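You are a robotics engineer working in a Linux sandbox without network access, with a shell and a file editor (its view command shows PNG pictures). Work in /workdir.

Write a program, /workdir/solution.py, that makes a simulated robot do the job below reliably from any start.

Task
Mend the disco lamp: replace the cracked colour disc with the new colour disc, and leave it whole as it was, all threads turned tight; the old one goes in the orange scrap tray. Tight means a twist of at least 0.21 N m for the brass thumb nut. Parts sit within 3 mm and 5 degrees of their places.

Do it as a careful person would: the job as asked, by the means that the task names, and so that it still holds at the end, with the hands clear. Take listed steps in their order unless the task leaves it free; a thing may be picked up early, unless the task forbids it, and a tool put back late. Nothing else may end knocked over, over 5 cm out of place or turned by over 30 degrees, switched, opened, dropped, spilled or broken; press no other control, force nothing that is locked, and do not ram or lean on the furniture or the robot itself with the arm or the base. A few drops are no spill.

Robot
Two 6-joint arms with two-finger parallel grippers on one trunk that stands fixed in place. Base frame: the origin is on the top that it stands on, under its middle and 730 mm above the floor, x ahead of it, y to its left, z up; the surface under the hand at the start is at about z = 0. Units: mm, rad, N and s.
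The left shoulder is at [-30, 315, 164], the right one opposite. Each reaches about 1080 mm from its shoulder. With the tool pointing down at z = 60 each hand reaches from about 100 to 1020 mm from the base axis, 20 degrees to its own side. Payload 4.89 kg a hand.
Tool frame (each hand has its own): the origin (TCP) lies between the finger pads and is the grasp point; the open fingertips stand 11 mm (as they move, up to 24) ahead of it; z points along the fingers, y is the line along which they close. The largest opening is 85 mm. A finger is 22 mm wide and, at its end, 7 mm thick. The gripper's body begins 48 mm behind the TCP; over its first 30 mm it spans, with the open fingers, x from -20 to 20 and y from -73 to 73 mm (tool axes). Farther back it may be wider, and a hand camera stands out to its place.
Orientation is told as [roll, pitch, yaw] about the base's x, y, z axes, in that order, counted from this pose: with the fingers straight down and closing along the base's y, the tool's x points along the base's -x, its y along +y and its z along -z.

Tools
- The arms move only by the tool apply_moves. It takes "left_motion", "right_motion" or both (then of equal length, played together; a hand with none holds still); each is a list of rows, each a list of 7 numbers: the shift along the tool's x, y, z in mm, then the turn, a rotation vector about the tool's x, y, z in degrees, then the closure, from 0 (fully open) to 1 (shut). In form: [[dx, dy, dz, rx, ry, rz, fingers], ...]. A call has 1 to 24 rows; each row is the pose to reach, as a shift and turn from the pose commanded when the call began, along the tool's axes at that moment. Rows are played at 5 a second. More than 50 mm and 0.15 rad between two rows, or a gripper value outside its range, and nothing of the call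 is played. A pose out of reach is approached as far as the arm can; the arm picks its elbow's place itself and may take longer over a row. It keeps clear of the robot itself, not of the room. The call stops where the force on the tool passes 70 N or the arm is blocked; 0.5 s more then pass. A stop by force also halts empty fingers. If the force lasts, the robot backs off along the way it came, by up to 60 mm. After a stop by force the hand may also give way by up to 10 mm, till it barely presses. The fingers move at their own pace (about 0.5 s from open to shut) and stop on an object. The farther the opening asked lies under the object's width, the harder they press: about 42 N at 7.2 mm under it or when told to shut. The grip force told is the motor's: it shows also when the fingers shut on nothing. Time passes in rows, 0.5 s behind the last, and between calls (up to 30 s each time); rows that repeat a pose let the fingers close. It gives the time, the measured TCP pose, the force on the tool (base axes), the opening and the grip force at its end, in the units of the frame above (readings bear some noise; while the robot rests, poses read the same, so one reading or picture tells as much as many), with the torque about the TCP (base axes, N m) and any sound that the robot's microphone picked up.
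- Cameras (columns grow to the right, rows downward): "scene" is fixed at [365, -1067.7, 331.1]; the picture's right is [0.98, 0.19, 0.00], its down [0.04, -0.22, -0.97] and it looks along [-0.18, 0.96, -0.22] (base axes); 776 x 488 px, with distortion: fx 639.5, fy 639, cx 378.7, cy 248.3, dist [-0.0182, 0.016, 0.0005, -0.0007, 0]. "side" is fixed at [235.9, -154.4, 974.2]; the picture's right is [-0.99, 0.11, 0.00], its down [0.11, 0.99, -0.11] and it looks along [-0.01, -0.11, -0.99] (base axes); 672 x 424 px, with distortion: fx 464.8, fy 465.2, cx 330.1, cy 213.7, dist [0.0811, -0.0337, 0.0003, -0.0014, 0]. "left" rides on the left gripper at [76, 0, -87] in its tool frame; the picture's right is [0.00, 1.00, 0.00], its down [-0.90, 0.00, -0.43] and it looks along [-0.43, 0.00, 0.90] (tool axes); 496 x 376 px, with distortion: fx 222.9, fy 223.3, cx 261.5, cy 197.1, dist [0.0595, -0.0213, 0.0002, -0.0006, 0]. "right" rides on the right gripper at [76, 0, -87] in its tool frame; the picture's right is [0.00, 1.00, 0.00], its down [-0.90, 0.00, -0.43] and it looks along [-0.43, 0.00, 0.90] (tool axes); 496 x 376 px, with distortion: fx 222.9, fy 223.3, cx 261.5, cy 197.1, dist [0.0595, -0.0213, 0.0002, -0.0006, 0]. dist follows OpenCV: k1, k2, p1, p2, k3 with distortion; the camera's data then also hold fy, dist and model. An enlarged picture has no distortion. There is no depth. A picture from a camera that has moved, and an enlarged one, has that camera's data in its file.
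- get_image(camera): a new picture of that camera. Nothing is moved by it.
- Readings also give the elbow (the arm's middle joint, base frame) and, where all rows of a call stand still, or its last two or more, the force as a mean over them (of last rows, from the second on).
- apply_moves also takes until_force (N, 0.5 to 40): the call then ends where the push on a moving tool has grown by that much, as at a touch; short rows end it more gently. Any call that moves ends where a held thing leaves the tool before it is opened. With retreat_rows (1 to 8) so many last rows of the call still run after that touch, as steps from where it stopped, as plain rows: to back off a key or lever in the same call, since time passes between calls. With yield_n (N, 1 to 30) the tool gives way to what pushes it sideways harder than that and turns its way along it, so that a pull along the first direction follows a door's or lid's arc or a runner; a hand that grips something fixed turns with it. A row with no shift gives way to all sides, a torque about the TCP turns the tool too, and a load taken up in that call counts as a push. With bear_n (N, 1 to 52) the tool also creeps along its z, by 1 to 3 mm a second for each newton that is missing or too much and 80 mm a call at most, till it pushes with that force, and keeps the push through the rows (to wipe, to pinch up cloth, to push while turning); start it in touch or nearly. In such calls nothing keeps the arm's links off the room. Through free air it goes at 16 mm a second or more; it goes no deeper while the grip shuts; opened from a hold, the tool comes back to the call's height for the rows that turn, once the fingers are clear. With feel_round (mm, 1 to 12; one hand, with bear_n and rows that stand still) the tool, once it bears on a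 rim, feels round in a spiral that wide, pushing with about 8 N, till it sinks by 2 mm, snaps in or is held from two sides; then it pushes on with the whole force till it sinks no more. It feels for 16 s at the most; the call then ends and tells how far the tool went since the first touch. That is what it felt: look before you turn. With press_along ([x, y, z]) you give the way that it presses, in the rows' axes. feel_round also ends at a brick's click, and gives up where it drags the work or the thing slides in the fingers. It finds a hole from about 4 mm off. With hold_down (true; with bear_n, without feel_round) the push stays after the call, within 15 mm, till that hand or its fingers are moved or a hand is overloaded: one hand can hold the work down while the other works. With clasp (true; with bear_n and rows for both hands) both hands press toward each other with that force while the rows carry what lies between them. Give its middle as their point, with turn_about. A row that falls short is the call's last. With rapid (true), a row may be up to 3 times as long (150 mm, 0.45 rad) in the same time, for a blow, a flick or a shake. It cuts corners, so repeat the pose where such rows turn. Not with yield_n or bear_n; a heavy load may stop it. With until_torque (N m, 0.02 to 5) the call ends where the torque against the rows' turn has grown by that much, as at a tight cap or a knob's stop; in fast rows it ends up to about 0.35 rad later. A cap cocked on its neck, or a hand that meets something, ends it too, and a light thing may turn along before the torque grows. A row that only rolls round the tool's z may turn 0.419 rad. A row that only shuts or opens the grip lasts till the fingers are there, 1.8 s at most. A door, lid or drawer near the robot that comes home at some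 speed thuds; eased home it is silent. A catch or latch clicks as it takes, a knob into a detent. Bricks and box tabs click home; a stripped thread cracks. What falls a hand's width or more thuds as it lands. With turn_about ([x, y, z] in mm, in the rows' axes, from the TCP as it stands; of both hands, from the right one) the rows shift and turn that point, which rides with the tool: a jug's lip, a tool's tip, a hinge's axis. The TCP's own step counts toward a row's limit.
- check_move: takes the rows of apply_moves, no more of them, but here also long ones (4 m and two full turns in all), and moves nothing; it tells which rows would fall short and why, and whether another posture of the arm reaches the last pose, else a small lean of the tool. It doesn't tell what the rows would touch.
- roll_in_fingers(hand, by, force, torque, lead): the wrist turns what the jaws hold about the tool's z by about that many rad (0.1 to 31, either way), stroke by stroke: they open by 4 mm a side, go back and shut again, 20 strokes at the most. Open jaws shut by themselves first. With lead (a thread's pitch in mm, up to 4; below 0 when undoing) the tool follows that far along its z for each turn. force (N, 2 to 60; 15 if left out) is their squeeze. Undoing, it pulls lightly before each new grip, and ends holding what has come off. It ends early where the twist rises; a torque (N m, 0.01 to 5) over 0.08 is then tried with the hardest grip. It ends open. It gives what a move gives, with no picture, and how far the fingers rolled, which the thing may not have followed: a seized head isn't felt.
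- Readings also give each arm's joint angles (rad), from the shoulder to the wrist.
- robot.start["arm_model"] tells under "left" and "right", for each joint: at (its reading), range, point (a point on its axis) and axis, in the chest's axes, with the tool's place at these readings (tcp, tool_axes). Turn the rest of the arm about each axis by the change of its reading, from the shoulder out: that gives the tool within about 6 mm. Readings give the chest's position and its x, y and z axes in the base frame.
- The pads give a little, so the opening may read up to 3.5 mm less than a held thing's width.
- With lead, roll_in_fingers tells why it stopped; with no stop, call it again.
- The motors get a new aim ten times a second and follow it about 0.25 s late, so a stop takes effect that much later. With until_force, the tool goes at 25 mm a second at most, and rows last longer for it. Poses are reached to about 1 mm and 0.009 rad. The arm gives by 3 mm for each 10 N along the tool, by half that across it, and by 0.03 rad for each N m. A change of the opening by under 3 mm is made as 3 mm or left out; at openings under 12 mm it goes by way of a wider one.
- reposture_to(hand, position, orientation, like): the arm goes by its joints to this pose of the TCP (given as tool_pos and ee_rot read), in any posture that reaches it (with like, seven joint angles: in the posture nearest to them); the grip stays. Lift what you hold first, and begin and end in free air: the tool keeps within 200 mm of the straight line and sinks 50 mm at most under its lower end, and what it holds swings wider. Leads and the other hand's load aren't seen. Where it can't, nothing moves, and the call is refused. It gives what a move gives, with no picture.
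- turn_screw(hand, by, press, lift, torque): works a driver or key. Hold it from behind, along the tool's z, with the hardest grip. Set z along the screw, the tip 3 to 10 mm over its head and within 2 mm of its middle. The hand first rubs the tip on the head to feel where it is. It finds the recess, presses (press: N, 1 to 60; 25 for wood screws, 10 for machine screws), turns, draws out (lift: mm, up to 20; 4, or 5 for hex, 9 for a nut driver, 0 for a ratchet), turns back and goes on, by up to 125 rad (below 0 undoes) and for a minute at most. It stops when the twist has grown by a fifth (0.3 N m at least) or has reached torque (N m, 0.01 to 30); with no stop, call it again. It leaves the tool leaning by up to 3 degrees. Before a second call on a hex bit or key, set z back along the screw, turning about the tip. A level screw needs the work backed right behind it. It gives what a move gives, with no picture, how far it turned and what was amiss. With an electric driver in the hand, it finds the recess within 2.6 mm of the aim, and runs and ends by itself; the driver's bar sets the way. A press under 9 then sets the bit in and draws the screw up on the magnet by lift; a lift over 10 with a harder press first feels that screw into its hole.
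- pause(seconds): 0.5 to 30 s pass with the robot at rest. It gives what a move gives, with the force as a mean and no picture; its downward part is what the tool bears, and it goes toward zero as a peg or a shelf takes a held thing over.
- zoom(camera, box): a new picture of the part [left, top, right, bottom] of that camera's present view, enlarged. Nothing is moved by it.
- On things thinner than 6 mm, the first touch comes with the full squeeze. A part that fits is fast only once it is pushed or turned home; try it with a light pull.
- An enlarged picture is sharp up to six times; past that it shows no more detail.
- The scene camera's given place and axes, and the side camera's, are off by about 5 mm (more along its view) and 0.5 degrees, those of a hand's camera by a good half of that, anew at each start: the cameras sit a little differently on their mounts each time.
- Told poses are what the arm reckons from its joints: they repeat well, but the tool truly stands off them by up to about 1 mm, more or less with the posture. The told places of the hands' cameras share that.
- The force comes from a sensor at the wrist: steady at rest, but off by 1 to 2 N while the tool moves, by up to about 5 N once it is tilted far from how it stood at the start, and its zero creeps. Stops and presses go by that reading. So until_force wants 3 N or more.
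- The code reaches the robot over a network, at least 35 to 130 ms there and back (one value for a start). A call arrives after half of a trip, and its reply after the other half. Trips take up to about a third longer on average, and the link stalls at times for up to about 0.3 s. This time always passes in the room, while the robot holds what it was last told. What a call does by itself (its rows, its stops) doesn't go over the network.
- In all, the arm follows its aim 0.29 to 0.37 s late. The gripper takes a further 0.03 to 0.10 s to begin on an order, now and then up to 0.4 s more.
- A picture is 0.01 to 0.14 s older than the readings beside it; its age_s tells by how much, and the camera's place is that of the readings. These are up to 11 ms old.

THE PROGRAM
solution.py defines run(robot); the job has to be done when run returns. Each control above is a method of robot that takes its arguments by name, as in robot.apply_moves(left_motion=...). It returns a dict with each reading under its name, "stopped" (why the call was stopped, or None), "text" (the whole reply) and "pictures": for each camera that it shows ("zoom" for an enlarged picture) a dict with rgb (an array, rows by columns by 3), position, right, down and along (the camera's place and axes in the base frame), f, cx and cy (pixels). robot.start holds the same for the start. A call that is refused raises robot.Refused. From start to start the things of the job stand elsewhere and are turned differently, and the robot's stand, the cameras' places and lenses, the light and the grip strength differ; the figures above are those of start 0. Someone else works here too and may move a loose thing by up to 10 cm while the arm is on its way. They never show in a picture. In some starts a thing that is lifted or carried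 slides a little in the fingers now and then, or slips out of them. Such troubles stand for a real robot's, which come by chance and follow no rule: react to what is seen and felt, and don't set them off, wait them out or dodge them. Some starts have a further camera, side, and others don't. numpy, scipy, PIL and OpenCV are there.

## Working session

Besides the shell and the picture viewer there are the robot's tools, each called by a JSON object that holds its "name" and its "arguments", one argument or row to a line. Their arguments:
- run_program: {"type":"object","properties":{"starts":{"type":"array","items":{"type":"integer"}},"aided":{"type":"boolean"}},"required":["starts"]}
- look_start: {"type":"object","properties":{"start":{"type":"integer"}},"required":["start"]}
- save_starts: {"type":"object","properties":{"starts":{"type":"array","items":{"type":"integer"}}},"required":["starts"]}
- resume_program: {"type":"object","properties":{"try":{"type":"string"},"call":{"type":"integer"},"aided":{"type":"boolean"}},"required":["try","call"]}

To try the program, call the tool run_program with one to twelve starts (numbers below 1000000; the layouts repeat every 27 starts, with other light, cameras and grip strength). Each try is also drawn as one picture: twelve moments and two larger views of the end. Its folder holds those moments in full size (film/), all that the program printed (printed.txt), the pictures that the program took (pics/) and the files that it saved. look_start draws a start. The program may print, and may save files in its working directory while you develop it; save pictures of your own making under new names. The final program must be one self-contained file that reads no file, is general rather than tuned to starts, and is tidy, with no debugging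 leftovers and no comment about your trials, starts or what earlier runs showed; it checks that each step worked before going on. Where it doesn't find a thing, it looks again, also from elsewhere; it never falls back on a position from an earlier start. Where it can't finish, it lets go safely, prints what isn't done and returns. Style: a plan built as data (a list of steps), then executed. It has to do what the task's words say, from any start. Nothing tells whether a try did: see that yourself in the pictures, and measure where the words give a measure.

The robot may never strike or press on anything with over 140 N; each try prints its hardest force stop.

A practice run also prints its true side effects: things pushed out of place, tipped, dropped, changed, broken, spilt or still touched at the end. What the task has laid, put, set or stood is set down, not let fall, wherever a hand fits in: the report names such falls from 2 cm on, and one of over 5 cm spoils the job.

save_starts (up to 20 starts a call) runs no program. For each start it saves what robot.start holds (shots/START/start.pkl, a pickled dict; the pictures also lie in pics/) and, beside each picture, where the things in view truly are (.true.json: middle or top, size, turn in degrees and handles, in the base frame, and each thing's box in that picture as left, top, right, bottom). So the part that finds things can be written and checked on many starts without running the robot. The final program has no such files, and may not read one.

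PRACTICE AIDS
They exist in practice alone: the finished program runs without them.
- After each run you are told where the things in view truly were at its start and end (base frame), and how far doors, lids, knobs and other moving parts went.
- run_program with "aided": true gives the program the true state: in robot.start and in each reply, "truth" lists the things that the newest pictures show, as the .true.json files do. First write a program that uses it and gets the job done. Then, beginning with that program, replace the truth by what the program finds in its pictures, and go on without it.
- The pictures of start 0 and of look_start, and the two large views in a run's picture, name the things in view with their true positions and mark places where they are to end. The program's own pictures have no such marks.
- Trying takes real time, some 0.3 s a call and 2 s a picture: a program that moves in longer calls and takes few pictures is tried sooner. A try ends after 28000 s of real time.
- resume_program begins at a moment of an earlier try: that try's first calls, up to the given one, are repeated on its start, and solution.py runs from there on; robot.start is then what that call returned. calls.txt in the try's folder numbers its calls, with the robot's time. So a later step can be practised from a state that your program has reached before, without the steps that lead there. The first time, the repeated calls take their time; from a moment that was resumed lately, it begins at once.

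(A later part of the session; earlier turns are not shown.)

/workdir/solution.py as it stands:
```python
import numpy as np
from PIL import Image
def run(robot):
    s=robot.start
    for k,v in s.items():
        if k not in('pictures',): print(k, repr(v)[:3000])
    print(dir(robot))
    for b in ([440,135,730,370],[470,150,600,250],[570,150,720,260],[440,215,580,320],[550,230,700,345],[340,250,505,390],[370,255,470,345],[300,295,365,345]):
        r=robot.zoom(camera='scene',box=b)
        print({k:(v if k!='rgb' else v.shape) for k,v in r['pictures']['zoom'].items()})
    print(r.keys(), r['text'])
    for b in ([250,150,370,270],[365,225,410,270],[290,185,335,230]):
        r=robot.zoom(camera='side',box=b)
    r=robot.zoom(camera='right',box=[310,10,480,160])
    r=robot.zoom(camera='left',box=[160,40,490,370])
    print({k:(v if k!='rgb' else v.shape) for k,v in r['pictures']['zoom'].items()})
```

```bash
cd /workdir; cat > tools_summary.py <<'E'
import pickle, json, glob, numpy as np, cv2, os,sys
for s in map(int,sys.argv[1:]):
    d=pickle.load(open(f'shots/{s}/start.pkl','rb'))
    th={}
    for f in glob.glob(f'shots/{s}/pics/*.true.json'):
        for t in json.load(open(f))['things']:
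            th[(t['name'],tuple(t.get('centre',t.get('top'))))]=t
    print('START',s,list(d['pictures'].keys()),d['left_tool_pos'],d['right_tool_pos'], d['pictures']['scene']['position'])
    H=[t for k,t in th.items() if 'guard' in k[0]][0]
    a=np.radians(H['yaw']); R=np.array([[np.cos(a),np.sin(a)],[-np.sin(a),np.cos(a)]])
    for k,t in sorted(th.items()):
        c=np.array(k[1]); l=R@(c[:2]-H['centre'][:2])
        print('   ',k[0].ljust(22),c,t['size'],t['yaw'],t.get('tilt'),t.get('foot_top_z'),' local',l.round(0))
E
python3 tools_summary.py 4 5 6 7 8 9 10 11 12 13 14 15 16
cat > montage.py <<'E'
import sys,cv2,numpy as np
out,cols,w=sys.argv[1],int(sys.argv[2]),int(sys.argv[3]); fs=sys.argv[4:]
ims=[]
for f in fs:
    i=cv2.imread(f)
    if i is None: i=np.zeros((100,150,3),np.uint8)
    h=int(i.shape[0]*w/i.shape[1]); i=cv2.resize(i,(w,h),interpolation=cv2.INTER_AREA if w<i.shape[1] else cv2.INTER_CUBIC)
    cv2.putText(i,f.replace('pics/','')[-28:],(3,14),0,0.45,(0,255,255),1); ims.append(i)
H=max(i.shape[0] for i in ims)
rows=(len(ims)+cols-1)//cols
M=np.zeros((rows*H,cols*w,3),np.uint8)
for k,i in enumerate(ims): M[k//cols*H:k//cols*H+i.shape[0],k%cols*w:k%cols*w+w]=i
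cv2.imwrite(out,M)
E
python3 montage.py pics/m1.png 4 480 shots/{1,2,3,4,5,6,7,8,9,10,11,12,13,14,15,16}/pics/000_scene.png
```

```text
START 4 ['scene', 'right', 'left', 'side'] [604.7, 498.9, 275.6] [557.4, -64.9, 355.8] [ 771.9 -585.1  426.1]
    brass thumb nut        [250.  12.  74.] [28.0, 28.0, 18.0] -90.0 0 [65.0, 83.0]  local [68. -0.]
    brass thumb nut        [250. 148.  74.] [28.0, 28.0, 18.0] -90.0 0 [65.0, 83.0]  local [-68.   0.]
    cracked colour disc    [250.  80.  71.] [48.0, 48.0, 18.0] -90.0 0 [62.0, 80.0]  local [0. 0.]
    disco lamp leaflet     [593. 186. 133.] [420.0, 193.0, 265.0] -81.0 0 [0.0, 265.0]  local [-106.  343.]
    disco scrap            [ 245. -130.   13.] [104.0, 104.0] -90.0 None None  local [210.  -5.]
    new colour disc        [289. 271.  18.] [48.0, 48.0, 18.0] -71.0 0 [9.0, 27.0]  local [-191.   39.]
    prism dome             [250.  80.  85.] [72.0, 72.0, 62.0] -90.0 0 [54.0, 116.0]  local [0. 0.]
    purple dome guard      [250.  80. 100.] [172.0, 92.0, 78.0] -90.0 0 [61.0, 139.0]  local [0. 0.]
    red spindle cap        [250.  80.  89.] [15.0, 15.0, 16.0] -90.0 0 [81.0, 97.0]  local [0. 0.]
START 5 ['scene', 'right', 'left', 'side'] [386.7, -38.4, 367.6] [487.2, -596.2, 344.6] [334.4 494.  401.5]
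    brass thumb nut        [ 214. -214.   74.] [28.0, 28.0, 18.0] -45.0 0 [65.0, 83.0]  local [-68.   0.]
    brass thumb nut        [ 310. -310.   74.] [28.0, 28.0, 18.0] -45.0 0 [65.0, 83.0]  local [68. -0.]
    cracked colour disc    [ 262. -262.   71.] [48.0, 48.0, 18.0] -45.0 0 [62.0, 80.0]  local [0. 0.]
    disco lamp board       [ 297. -226.   15.] [560.0, 240.0, 29.0] -45.0 0 [0.0, 29.0]  local [-1. 50.]
    disco lamp housing     [ 262. -262.   50.] [190.0, 110.0, 82.0] -45.0 0 [9.0, 91.0]  local [0. 0.]
    disco lamp leaflet     [476. -12. 133.] [420.0, 193.0, 265.0] -51.0 0 [0.0, 265.0]  local [-25. 328.]
    disco scrap            [ 407. -414.   13.] [104.0, 104.0] -45.0 None None  local [210.  -5.]
    new colour disc        [ 122. -163.   18.] [48.0, 48.0, 18.0] 148.0 0 [9.0, 27.0]  local [-169.  -29.]
    orange scrap tray      [ 407. -414.   20.] [110.0, 110.0, 22.0] -45.0 0 [9.0, 31.0]  local [210.  -5.]
    prism dome             [ 262. -262.   85.] [72.0, 72.0, 62.0] -45.0 0 [54.0, 116.0]  local [0. 0.]
    purple dome guard      [ 262. -262.  100.] [172.0, 92.0, 78.0] -45.0 0 [61.0, 139.0]  local [0. 0.]
    red spindle cap        [ 262. -262.   89.] [15.0, 15.0, 16.0] -45.0 0 [81.0, 97.0]  local [0. 0.]
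START 6 ['scene', 'right', 'left', 'side'] [384.0, -57.6, 346.7] [537.1, -573.2, 322.0] [  597.6 -1142.7   332.3]
    brass thumb nut        [ 214. -214.   74.] [28.0, 28.0, 18.0] -45.0 0 [65.0, 83.0]  local [-68.   0.]
    brass thumb nut        [ 310. -310.   74.] [28.0, 28.0, 18.0] -45.0 0 [65.0, 83.0]  local [68. -0.]
    cracked colour disc    [ 262. -262.   71.] [48.0, 48.0, 18.0] -45.0 0 [62.0, 80.0]  local [0. 0.]
    disco lamp board       [ 297. -226.   15.] [560.0, 240.0, 29.0] -45.0 0 [0.0, 29.0]  local [-1. 50.]
    disco lamp housing     [ 262. -262.   50.] [190.0, 110.0, 82.0] -45.0 0 [9.0, 91.0]  local [0. 0.]
    disco lamp leaflet     [438. -13. 133.] [420.0, 193.0, 265.0] -42.0 0 [0.0, 265.0]  local [-52. 301.]
    disco scrap            [ 407. -414.   13.] [104.0, 104.0] -45.0 None None  local [210.  -5.]
    new colour disc        [ 130. -157.   18.] [48.0, 48.0, 18.0] -64.0 0 [9.0, 27.0]  local [-168.  -19.]
    orange scrap tray      [ 407. -414.   20.] [110.0, 110.0, 22.0] -45.0 0 [9.0, 31.0]  local [210.  -5.]
    prism dome             [ 262. -262.   85.] [72.0, 72.0, 62.0] -45.0 0 [54.0, 116.0]  local [0. 0.]
    purple dome guard      [ 262. -262.  100.] [172.0, 92.0, 78.0] -45.0 0 [61.0, 139.0]  local [0. 0.]
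    red spindle cap        [ 262. -262.   89.] [15.0, 15.0, 16.0] -45.0 0 [81.0, 97.0]  local [0. 0.]
START 7 ['scene', 'right', 'left', 'side'] [454.3, 465.7, 321.4] [555.7, -77.4, 315.2] [ 820.3 -423.4  534.5]
    brass thumb nut        [250.  12.  74.] [28.0, 28.0, 18.0] -90.0 0 [65.0, 83.0]  local [68. -0.]
    brass thumb nut        [250. 148.  74.] [28.0, 28.0, 18.0] -90.0 0 [65.0, 83.0]  local [-68.   0.]
    cracked colour disc    [250.  80.  71.] [48.0, 48.0, 18.0] -90.0 0 [62.0, 80.0]  local [0. 0.]
    disco lamp board       [300.  80.  15.] [560.0, 240.0, 29.0] -90.0 0 [0.0, 29.0]  local [ 0. 50.]
    disco lamp housing     [250.  80.  50.] [190.0, 110.0, 82.0] -90.0 0 [9.0, 91.0]  local [0. 0.]
    disco lamp leaflet     [601. 154. 133.] [420.0, 193.0, 265.0] -87.0 0 [0.0, 265.0]  local [-74. 351.]
    disco scrap            [ 245. -130.   13.] [104.0, 104.0] -90.0 None None  local [210.  -5.]
    new colour disc        [325. 284.  18.] [48.0, 48.0, 18.0] -15.0 0 [9.0, 27.0]  local [-204.   75.]
    orange scrap tray      [ 245. -130.   20.] [110.0, 110.0, 22.0] -90.0 0 [9.0, 31.0]  local [210.  -5.]
    prism dome             [250.  80.  85.] [72.0, 72.0, 62.0] -90.0 0 [54.0, 116.0]  local [0. 0.]
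    purple dome guard      [250.  80. 100.] [172.0, 92.0, 78.0] -90.0 0 [61.0, 139.0]  local [0. 0.]
    red spindle cap        [250.  80.  89.] [15.0, 15.0, 16.0] -90.0 0 [81.0, 97.0]  local [0. 0.]
START 8 ['scene', 'right', 'left', 'side'] [563.2, 514.8, 312.1] [474.5, -7.2, 273.2] [ 126.8 -688.8  519.9]
    brass thumb nut        [250.  12.  74.] [28.0, 28.0, 18.0] -90.0 0 [65.0, 83.0]  local [68. -0.]
    brass thumb nut        [250. 148.  74.] [28.0, 28.0, 18.0] -90.0 0 [65.0, 83.0]  local [-68.   0.]
    cracked colour disc    [250.  80.  71.] [48.0, 48.0, 18.0] -90.0 0 [62.0, 80.0]  local [0. 0.]
    disco lamp board       [300.  80.  15.] [560.0, 240.0, 29.0] -90.0 0 [0.0, 29.0]  local [ 0. 50.]
    disco lamp housing     [250.  80.  50.] [190.0, 110.0, 82.0] -90.0 0 [9.0, 91.0]  local [0. 0.]
    disco lamp leaflet     [586. 190. 133.] [420.0, 193.0, 265.0] -80.0 0 [0.0, 265.0]  local [-110.  336.]
    disco scrap            [ 245. -130.   13.] [104.0, 104.0] -90.0 None None  local [210.  -5.]
    new colour disc        [200. 274.  18.] [48.0, 48.0, 18.0] -170.0 0 [9.0, 27.0]  local [-194.  -50.]
    orange scrap tray      [ 245. -130.   20.] [110.0, 110.0, 22.0] -90.0 0 [9.0, 31.0]  local [210.  -5.]
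    prism dome             [250.  80.  85.] [72.0, 72.0, 62.0] -90.0 0 [54.0, 116.0]  local [0. 0.]
    purple dome guard      [250.  80. 100.] [172.0, 92.0, 78.0] -90.0 0 [61.0, 139.0]  local [0. 0.]
    red spindle cap        [250.  80.  89.] [15.0, 15.0, 16.0] -90.0 0 [81.0, 97.0]  local [0. 0.]
START 9 ['scene', 'right', 'left', 'side'] [561.0, 0.2, 323.8] [414.0, -501.3, 373.8] [  547.4 -1045.    427.3]
    brass thumb nut        [ 214. -214.   74.] [28.0, 28.0, 18.0] -45.0 0 [65.0, 83.0]  local [-68.   0.]
    brass thumb nut        [ 310. -310.   74.] [28.0, 28.0, 18.0] -45.0 0 [65.0, 83.0]  local [68. -0.]
    cracked colour disc    [ 262. -262.   71.] [48.0, 48.0, 18.0] -45.0 0 [62.0, 80.0]  local [0. 0.]
    disco lamp housing     [ 262. -262.   50.] [190.0, 110.0, 82.0] -45.0 0 [9.0, 91.0]  local [0. 0.]
    disco lamp leaflet     [470.  -6. 133.] [420.0, 193.0, 265.0] -45.0 0 [0.0, 265.0]  local [-34. 328.]
    disco scrap            [ 407. -414.   13.] [104.0, 104.0] -45.0 None None  local [210.  -5.]
    new colour disc        [ 103. -174.   18.] [48.0, 48.0, 18.0] -173.0 0 [9.0, 27.0]  local [-175.  -50.]
    orange scrap tray      [ 407. -414.   20.] [110.0, 110.0, 22.0] -45.0 0 [9.0, 31.0]  local [210.  -5.]
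    prism dome             [ 262. -262.   85.] [72.0, 72.0, 62.0] -45.0 0 [54.0, 116.0]  local [0. 0.]
    purple dome guard      [ 262. -262.  100.] [172.0, 92.0, 78.0] -45.0 0 [61.0, 139.0]  local [0. 0.]
    red spindle cap        [ 262. -262.   89.] [15.0, 15.0, 16.0] -45.0 0 [81.0, 97.0]  local [0. 0.]
START 10 ['scene', 'right', 'left', 'side'] [436.8, 432.7, 358.0] [558.0, -55.1, 326.1] [ 208.6 -648.9  517.4]
    brass thumb nut        [250.  12.  74.] [28.0, 28.0, 18.0] -90.0 0 [65.0, 83.0]  local [68. -0.]
    brass thumb nut        [250. 148.  74.] [28.0, 28.0, 18.0] -90.0 0 [65.0, 83.0]  local [-68.   0.]
    cracked colour disc    [250.  80.  71.] [48.0, 48.0, 18.0] -90.0 0 [62.0, 80.0]  local [0. 0.]
    disco lamp board       [300.  80.  15.] [560.0, 240.0, 29.0] -90.0 0 [0.0, 29.0]  local [ 0. 50.]
    disco lamp housing     [250.  80.  50.] [190.0, 110.0, 82.0] -90.0 0 [9.0, 91.0]  local [0. 0.]
    disco lamp leaflet     [601. 111. 133.] [420.0, 193.0, 265.0] -84.0 0 [0.0, 265.0]  local [-31. 351.]
    disco scrap            [ 245. -130.   13.] [104.0, 104.0] -90.0 None None  local [210.  -5.]
    new colour disc        [201. 241.  18.] [48.0, 48.0, 18.0] -24.0 0 [9.0, 27.0]  local [-161.  -49.]
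    orange scrap tray      [ 245. -130.   20.] [110.0, 110.0, 22.0] -90.0 0 [9.0, 31.0]  local [210.  -5.]
    prism dome             [250.  80.  85.] [72.0, 72.0, 62.0] -90.0 0 [54.0, 116.0]  local [0. 0.]
    purple dome guard      [250.  80. 100.] [172.0, 92.0, 78.0] -90.0 0 [61.0, 139.0]  local [0. 0.]
    red spindle cap        [250.  80.  89.] [15.0, 15.0, 16.0] -90.0 0 [81.0, 97.0]  local [0. 0.]
START 11 ['scene', 'right', 'left', 'side'] [560.0, -34.3, 310.3] [273.1, -388.7, 335.0] [ 704.1 -938.2  490.5]
    brass thumb nut        [ 214. -214.   74.] [28.0, 28.0, 18.0] -45.0 0 [65.0, 83.0]  local [-68.   0.]
    brass thumb nut        [ 310. -310.   74.] [28.0, 28.0, 18.0] -45.0 0 [65.0, 83.0]  local [68. -0.]
    cracked colour disc    [ 262. -262.   71.] [48.0, 48.0, 18.0] -45.0 0 [62.0, 80.0]  local [0. 0.]
    disco lamp board       [ 297. -226.   15.] [560.0, 240.0, 29.0] -45.0 0 [0.0, 29.0]  local [-1. 50.]
    disco lamp housing     [ 262. -262.   50.] [190.0, 110.0, 82.0] -45.0 0 [9.0, 91.0]  local [0. 0.]
    disco lamp leaflet     [457.   4. 133.] [420.0, 193.0, 265.0] -43.0 0 [0.0, 265.0]  local [-50. 326.]
    disco scrap            [ 407. -414.   13.] [104.0, 104.0] -45.0 None None  local [210.  -5.]
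    new colour disc        [  90. -165.   18.] [48.0, 48.0, 18.0] -131.0 0 [9.0, 27.0]  local [-190.  -53.]
    orange scrap tray      [ 407. -414.   20.] [110.0, 110.0, 22.0] -45.0 0 [9.0, 31.0]  local [210.  -5.]
    prism dome             [ 262. -262.   85.] [72.0, 72.0, 62.0] -45.0 0 [54.0, 116.0]  local [0. 0.]
    purple dome guard      [ 262. -262.  100.] [172.0, 92.0, 78.0] -45.0 0 [61.0, 139.0]  local [0. 0.]
    red spindle cap        [ 262. -262.   89.] [15.0, 15.0, 16.0] -45.0 0 [81.0, 97.0]  local [0. 0.]
START 12 ['scene', 'right', 'left', 'side'] [561.3, -16.9, 303.3] [269.1, -391.9, 339.9] [1120.9 -365.1  360.6]
    brass thumb nut        [ 214. -214.   74.] [28.0, 28.0, 18.0] -45.0 0 [65.0, 83.0]  local [-68.   0.]
    brass thumb nut        [ 310. -310.   74.] [28.0, 28.0, 18.0] -45.0 0 [65.0, 83.0]  local [68. -0.]
    cracked colour disc    [ 262. -262.   71.] [48.0, 48.0, 18.0] -45.0 0 [62.0, 80.0]  local [0. 0.]
    disco lamp board       [ 297. -226.   15.] [560.0, 240.0, 29.0] -45.0 0 [0.0, 29.0]  local [-1. 50.]
    disco lamp housing     [ 262. -262.   50.] [190.0, 110.0, 82.0] -45.0 0 [9.0, 91.0]  local [0. 0.]
    disco lamp leaflet     [440.   8. 133.] [420.0, 193.0, 265.0] -45.0 0 [0.0, 265.0]  local [-65. 317.]
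    disco scrap            [ 407. -414.   13.] [104.0, 104.0] -45.0 None None  local [210.  -5.]
    new colour disc        [166. -81.  18.] [48.0, 48.0, 18.0] -153.0 0 [9.0, 27.0]  local [-196.   60.]
    orange scrap tray      [ 407. -414.   20.] [110.0, 110.0, 22.0] -45.0 0 [9.0, 31.0]  local [210.  -5.]
    prism dome             [ 262. -262.   85.] [72.0, 72.0, 62.0] -45.0 0 [54.0, 116.0]  local [0. 0.]
    purple dome guard      [ 262. -262.  100.] [172.0, 92.0, 78.0] -45.0 0 [61.0, 139.0]  local [0. 0.]
    red spindle cap        [ 262. -262.   89.] [15.0, 15.0, 16.0] -45.0 0 [81.0, 97.0]  local [0. 0.]
START 13 ['scene', 'right', 'left', 'side'] [474.1, -7.7, 295.9] [268.3, -391.8, 317.4] [ 642.8 -949.   449.2]
    brass thumb nut        [ 214. -214.   74.] [28.0, 28.0, 18.0] -45.0 0 [65.0, 83.0]  local [-68.   0.]
    brass thumb nut        [ 310. -310.   74.] [28.0, 28.0, 18.0] -45.0 0 [65.0, 83.0]  local [68. -0.]
    cracked colour disc    [ 262. -262.   71.] [48.0, 48.0, 18.0] -45.0 0 [62.0, 80.0]  local [0. 0.]
    disco lamp board       [ 297. -226.   15.] [560.0, 240.0, 29.0] -45.0 0 [0.0, 29.0]  local [-1. 50.]
    disco lamp housing     [ 262. -262.   50.] [190.0, 110.0, 82.0] -45.0 0 [9.0, 91.0]  local [0. 0.]
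    disco lamp leaflet     [459. -11. 133.] [420.0, 193.0, 265.0] -38.0 0 [0.0, 265.0]  local [-38. 317.]
    disco scrap            [ 407. -414.   13.] [104.0, 104.0] -45.0 None None  local [210.  -5.]
    new colour disc        [ 115. -155.   22.] [48.0, 48.0, 18.0] 135.0 11 [7.0, 38.0]  local [-180.  -28.]
    orange scrap tray      [ 407. -414.   20.] [110.0, 110.0, 22.0] -45.0 0 [9.0, 31.0]  local [210.  -5.]
    prism dome             [ 262. -262.   85.] [72.0, 72.0, 62.0] -45.0 0 [54.0, 116.0]  local [0. 0.]
    purple dome guard      [ 262. -262.  100.] [172.0, 92.0, 78.0] -45.0 0 [61.0, 139.0]  local [0. 0.]
    red spindle cap        [ 262. -262.   89.] [15.0, 15.0, 16.0] -45.0 0 [81.0, 97.0]  local [0. 0.]
START 14 ['scene', 'right', 'left', 'side'] [560.6, -18.5, 332.2] [441.9, -553.6, 373.7] [ 547.8 -987.1  516.8]
    brass thumb nut        [ 214. -214.   74.] [28.0, 28.0, 18.0] -45.0 0 [65.0, 83.0]  local [-68.   0.]
    brass thumb nut        [ 310. -310.   74.] [28.0, 28.0, 18.0] -45.0 0 [65.0, 83.0]  local [68. -0.]
    cracked colour disc    [ 262. -262.   71.] [48.0, 48.0, 18.0] -45.0 0 [62.0, 80.0]  local [0. 0.]
    disco lamp leaflet     [430.  11. 133.] [420.0, 193.0, 265.0] -39.0 0 [0.0, 265.0]  local [-74. 312.]
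    disco scrap            [ 407. -414.   13.] [104.0, 104.0] -45.0 None None  local [210.  -5.]
    new colour disc        [215. -78.  18.] [48.0, 48.0, 18.0] 46.0 0 [9.0, 27.0]  local [-163.   97.]
    orange scrap tray      [ 407. -414.   20.] [110.0, 110.0, 22.0] -45.0 0 [9.0, 31.0]  local [210.  -5.]
    prism dome             [ 262. -262.   85.] [72.0, 72.0, 62.0] -45.0 0 [54.0, 116.0]  local [0. 0.]
    purple dome guard      [ 262. -262.  100.] [172.0, 92.0, 78.0] -45.0 0 [61.0, 139.0]  local [0. 0.]
    red spindle cap        [ 262. -262.   89.] [15.0, 15.0, 16.0] -45.0 0 [81.0, 97.0]  local [0. 0.]
START 15 ['scene', 'right', 'left', 'side'] [543.7, 423.1, 356.2] [557.6, -62.9, 318.5] [  105.5 -1027.6   602.8]
    brass thumb nut        [250.  12.  74.] [28.0, 28.0, 18.0] -90.0 0 [65.0, 83.0]  local [68. -0.]
    brass thumb nut        [250. 148.  74.] [28.0, 28.0, 18.0] -90.0 0 [65.0, 83.0]  local [-68.   0.]
    cracked colour disc    [250.  80.  71.] [48.0, 48.0, 18.0] -90.0 0 [62.0, 80.0]  local [0. 0.]
    disco lamp board       [300.  80.  15.] [560.0, 240.0, 29.0] -90.0 0 [0.0, 29.0]  local [ 0. 50.]
    disco lamp housing     [250.  80.  50.] [190.0, 110.0, 82.0] -90.0 0 [9.0, 91.0]  local [0. 0.]
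    disco lamp leaflet     [585. 147. 133.] [420.0, 193.0, 265.0] -81.0 0 [0.0, 265.0]  local [-67. 335.]
    disco scrap            [ 245. -130.   13.] [104.0, 104.0] -90.0 None None  local [210.  -5.]
    new colour disc        [289. 286.  18.] [48.0, 48.0, 18.0] -34.0 0 [9.0, 27.0]  local [-206.   39.]
    orange scrap tray      [ 245. -130.   20.] [110.0, 110.0, 22.0] -90.0 0 [9.0, 31.0]  local [210.  -5.]
    prism dome             [250.  80.  85.] [72.0, 72.0, 62.0] -90.0 0 [54.0, 116.0]  local [0. 0.]
    purple dome guard      [250.  80. 100.] [172.0, 92.0, 78.0] -90.0 0 [61.0, 139.0]  local [0. 0.]
    red spindle cap        [250.  80.  89.] [15.0, 15.0, 16.0] -90.0 0 [81.0, 97.0]  local [0. 0.]
START 16 ['scene', 'right', 'left', 'side'] [561.1, -11.9, 323.9] [495.8, -537.6, 350.5] [  496.1 -1039.4   460.9]
    brass thumb nut        [ 214. -214.   74.] [28.0, 28.0, 18.0] -45.0 0 [65.0, 83.0]  local [-68.   0.]
    brass thumb nut        [ 310. -310.   74.] [28.0, 28.0, 18.0] -45.0 0 [65.0, 83.0]  local [68. -0.]
    cracked colour disc    [ 262. -262.   71.] [48.0, 48.0, 18.0] -45.0 0 [62.0, 80.0]  local [0. 0.]
    disco lamp leaflet     [457. -28. 133.] [420.0, 193.0, 265.0] -40.0 0 [0.0, 265.0]  local [-28. 303.]
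    disco scrap            [ 407. -414.   13.] [104.0, 104.0] -45.0 None None  local [210.  -5.]
    new colour disc        [ 141. -111.   22.] [48.0, 48.0, 18.0] 65.0 10 [7.0, 37.0]  local [-192.   21.]
    orange scrap tray      [ 407. -414.   20.] [110.0, 110.0, 22.0] -45.0 0 [9.0, 31.0]  local [210.  -5.]
    prism dome             [ 262. -262.   85.] [72.0, 72.0, 62.0] -45.0 0 [54.0, 116.0]  local [0. 0.]
    purple dome guard      [ 262. -262.  100.] [172.0, 92.0, 78.0] -45.0 0 [61.0, 139.0]  local [0. 0.]
    red spindle cap        [ 262. -262.   89.] [15.0, 15.0, 16.0] -45.0 0 [81.0, 97.0]  local [0. 0.]
```

View /workdir/pics/m1.png

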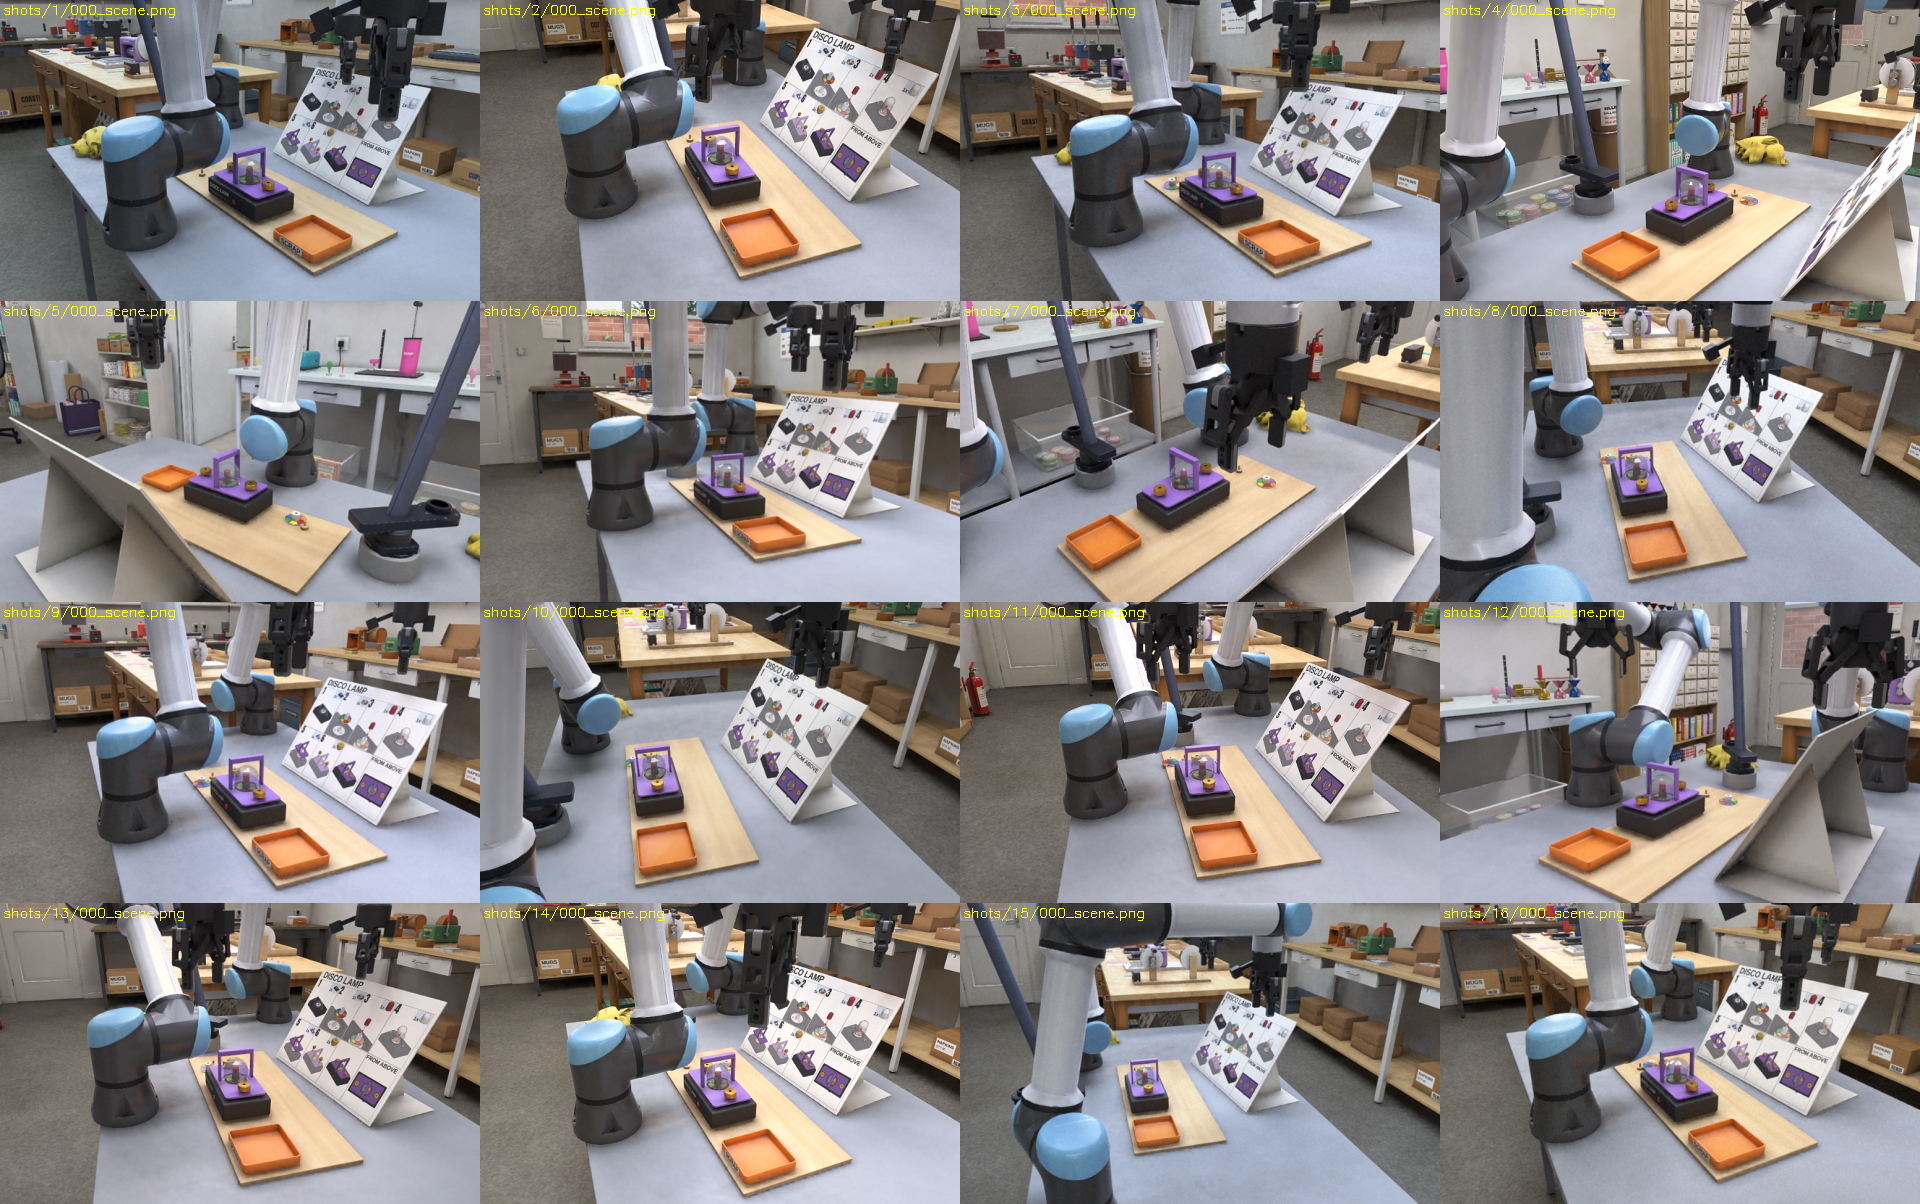

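```bash
cd /workdir; python3 montage.py pics/m1.png 4 480 shots/{1,2,3,4,5,6,7,8,9,10,11,12,13,14,15,16}/pics/000_side.png; python3 montage.py pics/m2.png 4 400 shots/{1,3,4,7,8,12,13,15}/pics/000_{left,right}.png
```

```text
(no output)
```

View /workdir/pics/m1.png

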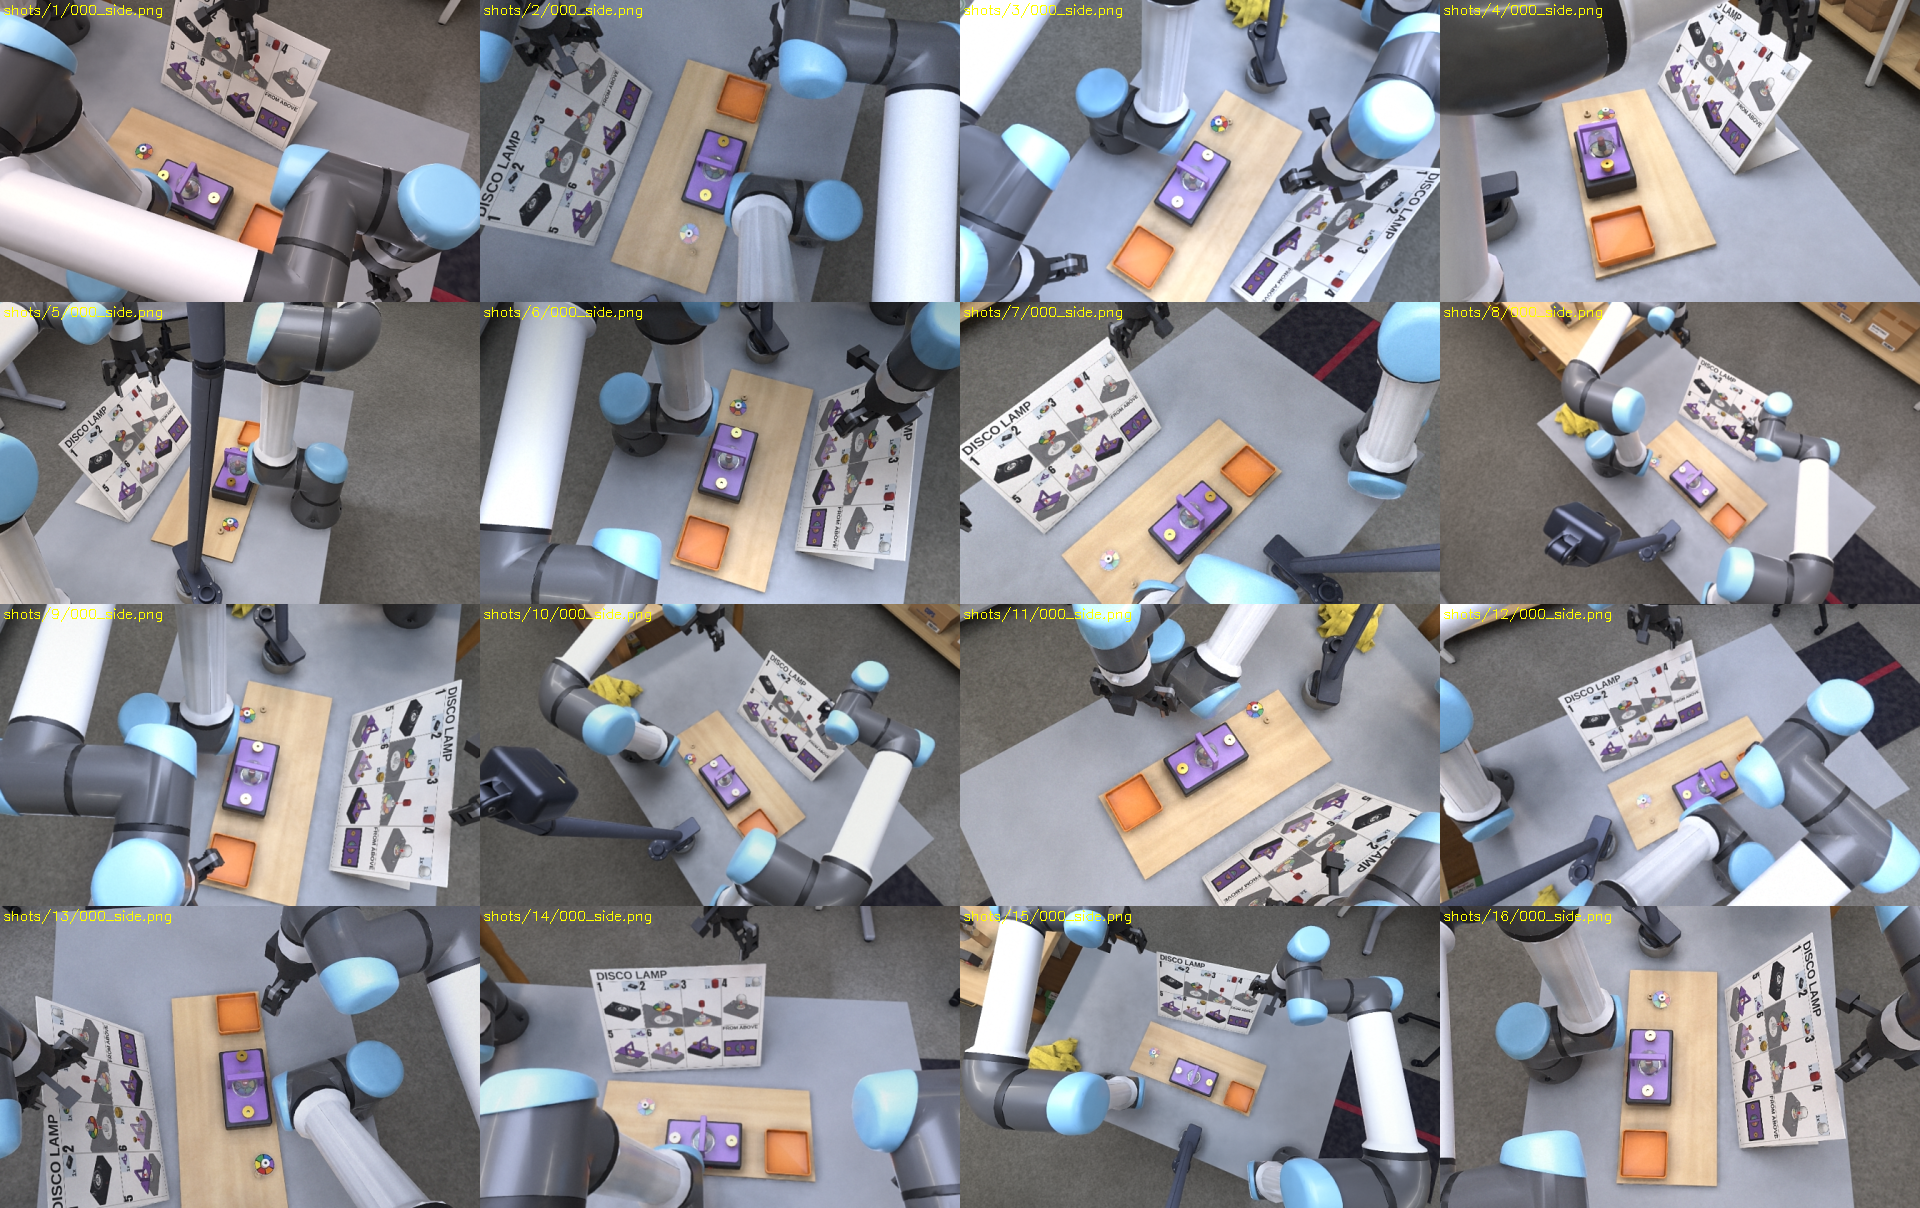

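View /workdir/pics/m2.png

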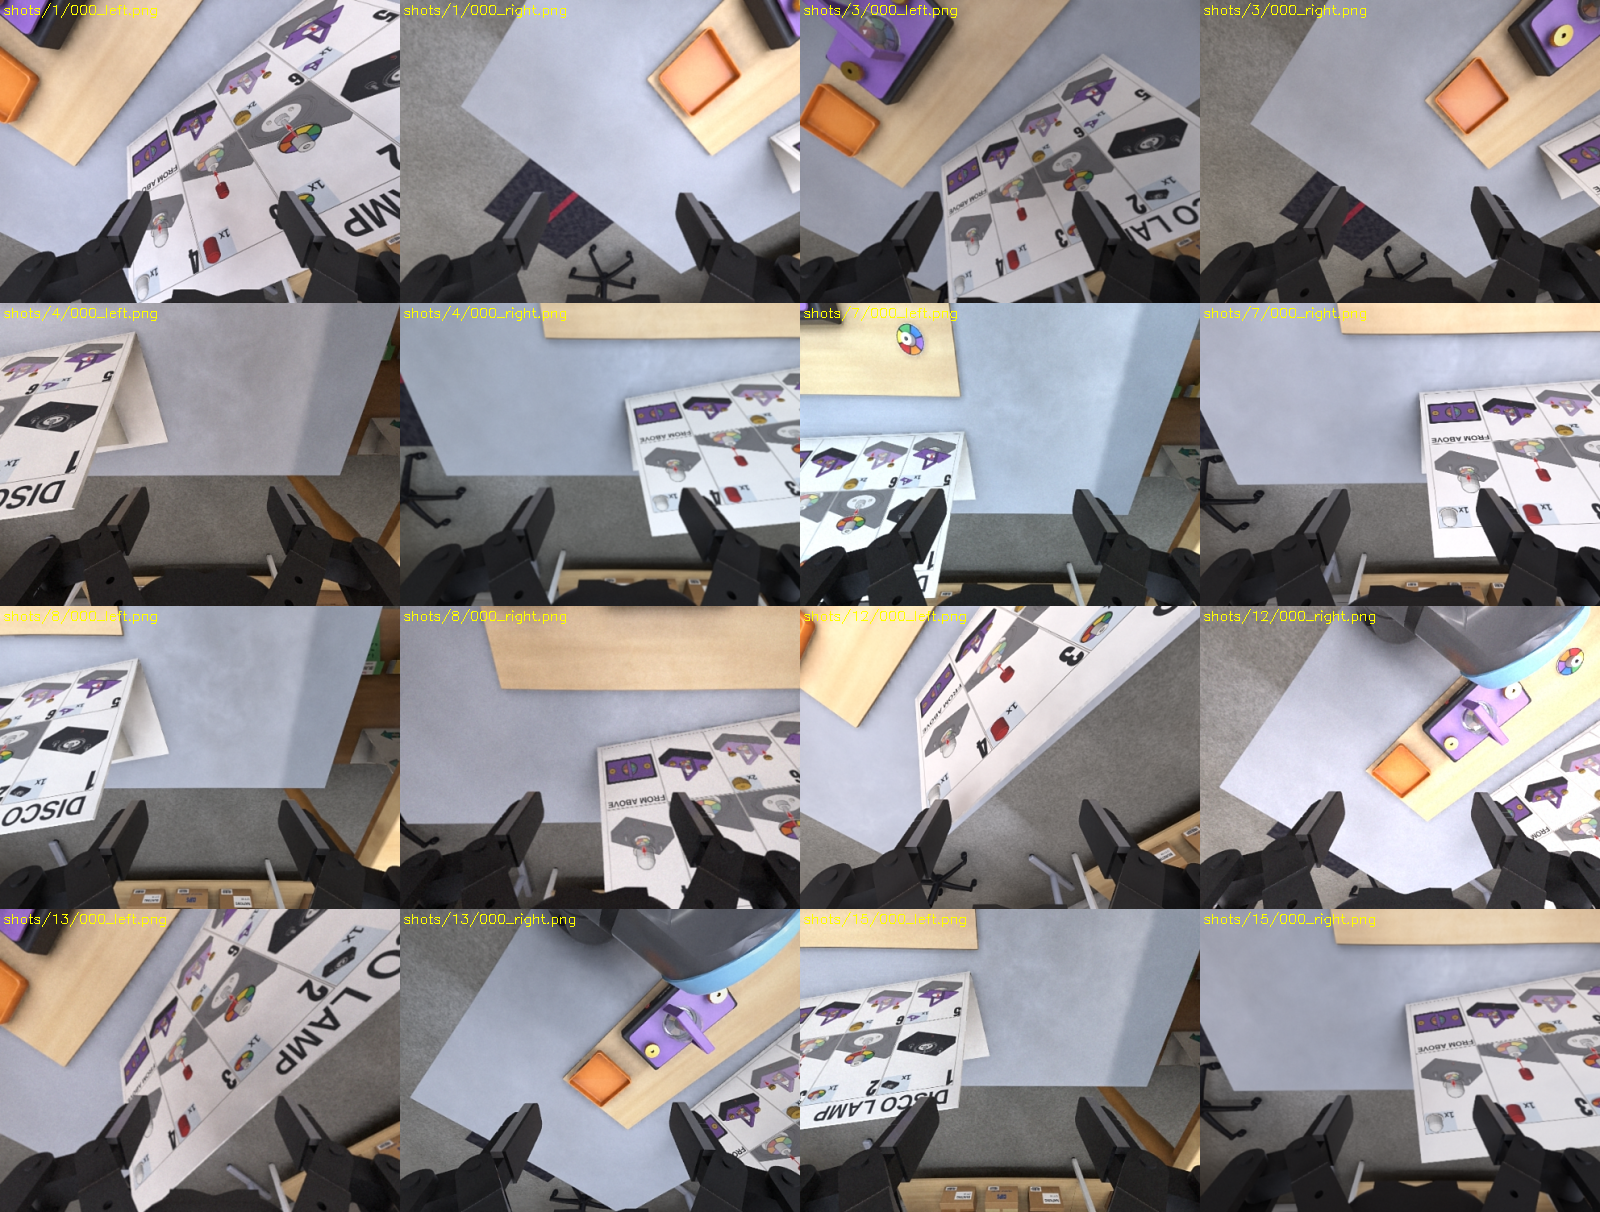

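```bash
cd /workdir; mkdir -p dev; cat > dev/lib.py <<'E'
import time
import numpy as np
from scipy.spatial.transform import Rotation as Rot
np.set_printoptions(precision=2,suppress=True,linewidth=200)
DOWN=np.diag([-1.,1.,-1.])
def down(yaw): return Rot.from_euler('z',yaw,degrees=True).as_matrix()@DOWN
class Arm:
    def __init__(s,robot,hand,shared):
        s.r=robot; s.h=hand; s.sh=shared; s.grip=1-min(85,s.width)/85
    def get(s,k): return s.sh['last'][f'{s.h}_{k}']
    @property
    def p(s): return np.array(s.get('tool_pos'))
    @property
    def R(s): return Rot.from_euler('xyz',s.get('ee_rot')).as_matrix()@DOWN
    @property
    def width(s): return s.get('width')
    def note(s,r,tag=''):
        if f'{s.h}_tool_pos' in r: s.sh['last']=r
        extra=[l for l in r['text'].split('\n') if not l.startswith(('left_','right_','chest','t:'))]
        print(tag,'n',s.r._n,'t',r.get('t'),'p',s.p,'rot',np.degrees(s.get('ee_rot')),'F',s.get('contact_force'),'T',s.get('wrist_torque'),'w',s.width,'g',s.get('grip_force'),'q',np.round(s.get('joint angles'),2),'stop',r['stopped'],extra,list(r.get('pictures',{})))
        return r
    def rows(s,p,R,step=45,ang=8,grip=None):
        g=s.grip if grip is None else grip
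        d=s.R.T@(np.array(p,float)-s.p); w=Rot.from_matrix(s.R.T@R).as_rotvec(degrees=True)
        n=max(1,int(np.ceil(max(np.linalg.norm(d)/step,np.linalg.norm(w)/ang))))
        return n,d,w,g
    def go(s,p,R=None,step=45,ang=8,tag='go',**kw):
        R=s.R if R is None else R
        while True:
            n,d,w,g=s.rows(p,R,step,ang)
            rows=[[*(d*k/n),*(w*k/n),g] for k in range(1,min(n,24)+1)]
            r=s.note(s.r.apply_moves(**{s.h+'_motion':[[float(x) for x in q] for q in rows]},**kw),tag)
            if n<=24 or r['stopped']: return r
    def fine(s,p,R):
        s.go(p,R); 
        return s.go(p,R,tag='fine')
    def jaw(s,w,n=2,**kw):
        s.grip=float(np.clip(1-w/85,0,1))
        return s.note(s.r.apply_moves(**{s.h+'_motion':[[0,0,0,0,0,0,s.grip]]*n},**kw),'jaw')
    def check(s,p,R):
        n,d,w,g=s.rows(p,R)
        return s.r.check_move(**{s.h+'_motion':[[float(x) for x in (*d,*w,g)]]})
def truth(r,name): return [t for t in r.get('truth',[]) if name in t['name']]
def arms(robot):
    sh={'last':robot.start}
    return Arm(robot,'left',sh),Arm(robot,'right',sh)
E
cat > dev/e1.py <<'E'
def run(robot):
    L,R=arms(robot)
    t=time.time()
    L.go(L.p+[0,0,80])
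    print('real',time.time()-t)
    L.go([420,300,420],down(0))
    for p in ([262,-262,150],[214,-214,75],[310,-310,75],[103,-174,22],[407,-414,22],[341,-183,22]):
        for y in (-135,-90,-45,0,45,90,135):
            r=R.check(p,down(y)); print(p,y,r['text'][:300].replace('\n',' | '))
    print(r.keys())
    R.go([262,-262,300],down(45))
    R.go([262,-262,300],down(45))
    R.go([262,-262,300],down(45))
    t=time.time()
    r=robot.get_image(camera='right'); print('real',time.time()-t, r.keys())
    R.fine([262,-262,180],down(45))
    r=robot.get_image(camera='right')
    R.fine([310,-310,150],down(45))
    r=robot.get_image(camera='right')
    r=robot.zoom(camera='right',box=[200,140,320,230])
    r=robot.get_image(camera='scene')
E
cat dev/lib.py dev/e1.py > solution.py
```

```text
(no output)
```

{"name": "run_program", "arguments": {
  "starts": [0],
  "aided": true
}}

```text
start 0: the program ran to its end; ended at 19 s after 56 calls; force stops 0; side effects: none; picture: runs/004_start0/film.png
truly, at the start (base frame, mm): new colour disc middle [115.0, -168.0, 18.0], turned 166.0 degrees; prism dome middle [262.0, -262.0, 85.0], turned -45.0 degrees; purple dome guard middle [262.0, -262.0, 100.0], turned -45.0 degrees; red spindle cap middle [262.0, -262.0, 89.0], turned -45.0 degrees; brass thumb nut middle [214.0, -214.0, 74.0], turned -45.0 degrees; brass thumb nut middle [310.0, -310.0, 74.0], turned -45.0 degrees; cracked colour disc middle [262.0, -262.0, 71.0], turned -45.0 degrees; disco scrap top [407.0, -414.0, 13.0], turned -45.0 degrees; disco lamp leaflet middle [461.0, -15.0, 133.0], turned -42.0 degrees; orange scrap tray middle [407.0, -414.0, 20.0], turned -45.0 degrees; disco lamp housing middle [262.0, -262.0, 50.0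], turned -45.0 degrees; disco lamp board middle [297.0, -226.0, 15.0], turned -45.0 degrees
truly, at the end (base frame, mm): new colour disc middle [115.0, -168.0, 18.0], turned 166.0 degrees; prism dome middle [262.0, -262.0, 85.0], turned -45.0 degrees; purple dome guard middle [262.0, -262.0, 100.0], turned -45.0 degrees; red spindle cap middle [262.0, -262.0, 89.0], turned -45.0 degrees; brass thumb nut middle [214.0, -214.0, 74.0], turned -45.0 degrees; brass thumb nut middle [310.0, -310.0, 74.0], turned -45.0 degrees; cracked colour disc middle [262.0, -262.0, 71.0], turned -45.0 degrees; disco scrap top [407.0, -414.0, 13.0], turned -45.0 degrees; disco lamp housing middle [262.0, -262.0, 50.0], turned -45.0 degrees; disco lamp board middle [297.0, -226.0, 15.0], turned -45.0 degrees; orange scrap tray middle [407.0, -414.0, 20.0], turned -45.0 degrees; disco lamp leaflet middle [461.0, -15.0, 133.0], turned -42.0 degrees
0.0] rad about the base axes)
[407, -414, 22] -135 every row is in reach
[407, -414, 22] -90 every row is in reach
[407, -414, 22] -45 every row is in reach
[407, -414, 22] 0 every row is in reach
[407, -414, 22] 45 every row is in reach
[407, -414, 22] 90 every row is in reach
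[407, -414, 22] 135 every row is in reach
[341, -183, 22] -135 every row is in reach
[341, -183, 22] -90 every row is in reach
[341, -183, 22] -45 every row is in reach
[341, -183, 22] 0 every row is in reach
[341, -183, 22] 45 every row is in reach
[341, -183, 22] 90 every row is in reach
[341, -183, 22] 135 every row is in reach
dict_keys(['stopped', 'text', 'every row is in reach', 'truth', 'pictures'])
go n 46 t 11.9 p [ 261.6 -261.5  299.8] rot [ 0.   -0.06 45.21] F [-0.6, 0.0, 0.2] T [0.01, -0.09, 0.0] w 85.1 g 0.1 q [ 0.12 -0.69  0.    2.13  1.44  1.57 -0.67] stop None ["right joints allow a turn about the tool's z of: [3.665, -2.269]"] []
go n 47 t 12.9 p [ 262.3 -262.3  300.1] rot [ 0.11 -0.23 45.03] F [-0.6, 0.0, 0.5] T [0.01, -0.08, -0.01] w 85.1 g 0.1 q [ 0.11 -0.69  0.    2.13  1.44  1.57 -0.68] stop None ["right joints allow a turn about the tool's z of: [3.665, -2.269]"] []
go n 48 t 13.8 p [ 262.4 -262.4  300. ] rot [-0.29  0.11 44.52] F [-0.3, 0.5, 0.4] T [-0.05, -0.05, -0.02] w 85.1 g 0.2 q [ 0.12 -0.69  0.    2.13  1.44  1.58 -0.66] stop None ["right joints allow a turn about the tool's z of: [3.665, -2.269]"] []
real 1.2094132900238037 dict_keys(['stopped', 'text', 'taken', 'truth', 'pictures'])
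go n 50 t 15.4 p [ 261.4 -261.6  180.3] rot [ 0.4   0.29 45.21] F [0.0, -0.2, 0.3] T [0.03, 0.0, 0.0] w 85.1 g 0.1 q [ 0.11 -0.67  0.    2.43  1.75  1.57 -0.68] stop None ["right joints allow a turn about the tool's z of: [3.665, -2.269]"] []
fine n 51 t 16.4 p [ 261.3 -261.8  180.3] rot [ 0.11 -0.17 45.21] F [-0.3, 0.0, 0.5] T [0.0, -0.03, 0.01] w 85.1 g 0.0 q [ 0.11 -0.68  0.    2.44  1.76  1.57 -0.68] stop None ["right joints allow a turn about the tool's z of: [3.665, -2.269]"] []
go n 53 t 17.8 p [ 310.4 -311.1  149.9] rot [-0.11  0.   44.69] F [-0.7, 0.6, 0.4] T [-0.09, -0.09, -0.01] w 85.1 g 0.1 q [-0.1  -0.58  0.    2.48  1.9   1.57 -0.88] stop None ["right joints allow a turn about the tool's z of: [3.84, -2.094]"] []
fine n 54 t 18.8 p [ 310.  -309.9  149.8] rot [-0.4   0.   45.21] F [-0.4, 0.2, 0.5] T [-0.02, -0.05, -0.01] w 85.1 g 0.2 q [-0.09 -0.58  0.    2.48  1.91  1.58 -0.88] stop None ["right joints allow a turn about the tool's z of: [3.84, -2.094]"] []
```

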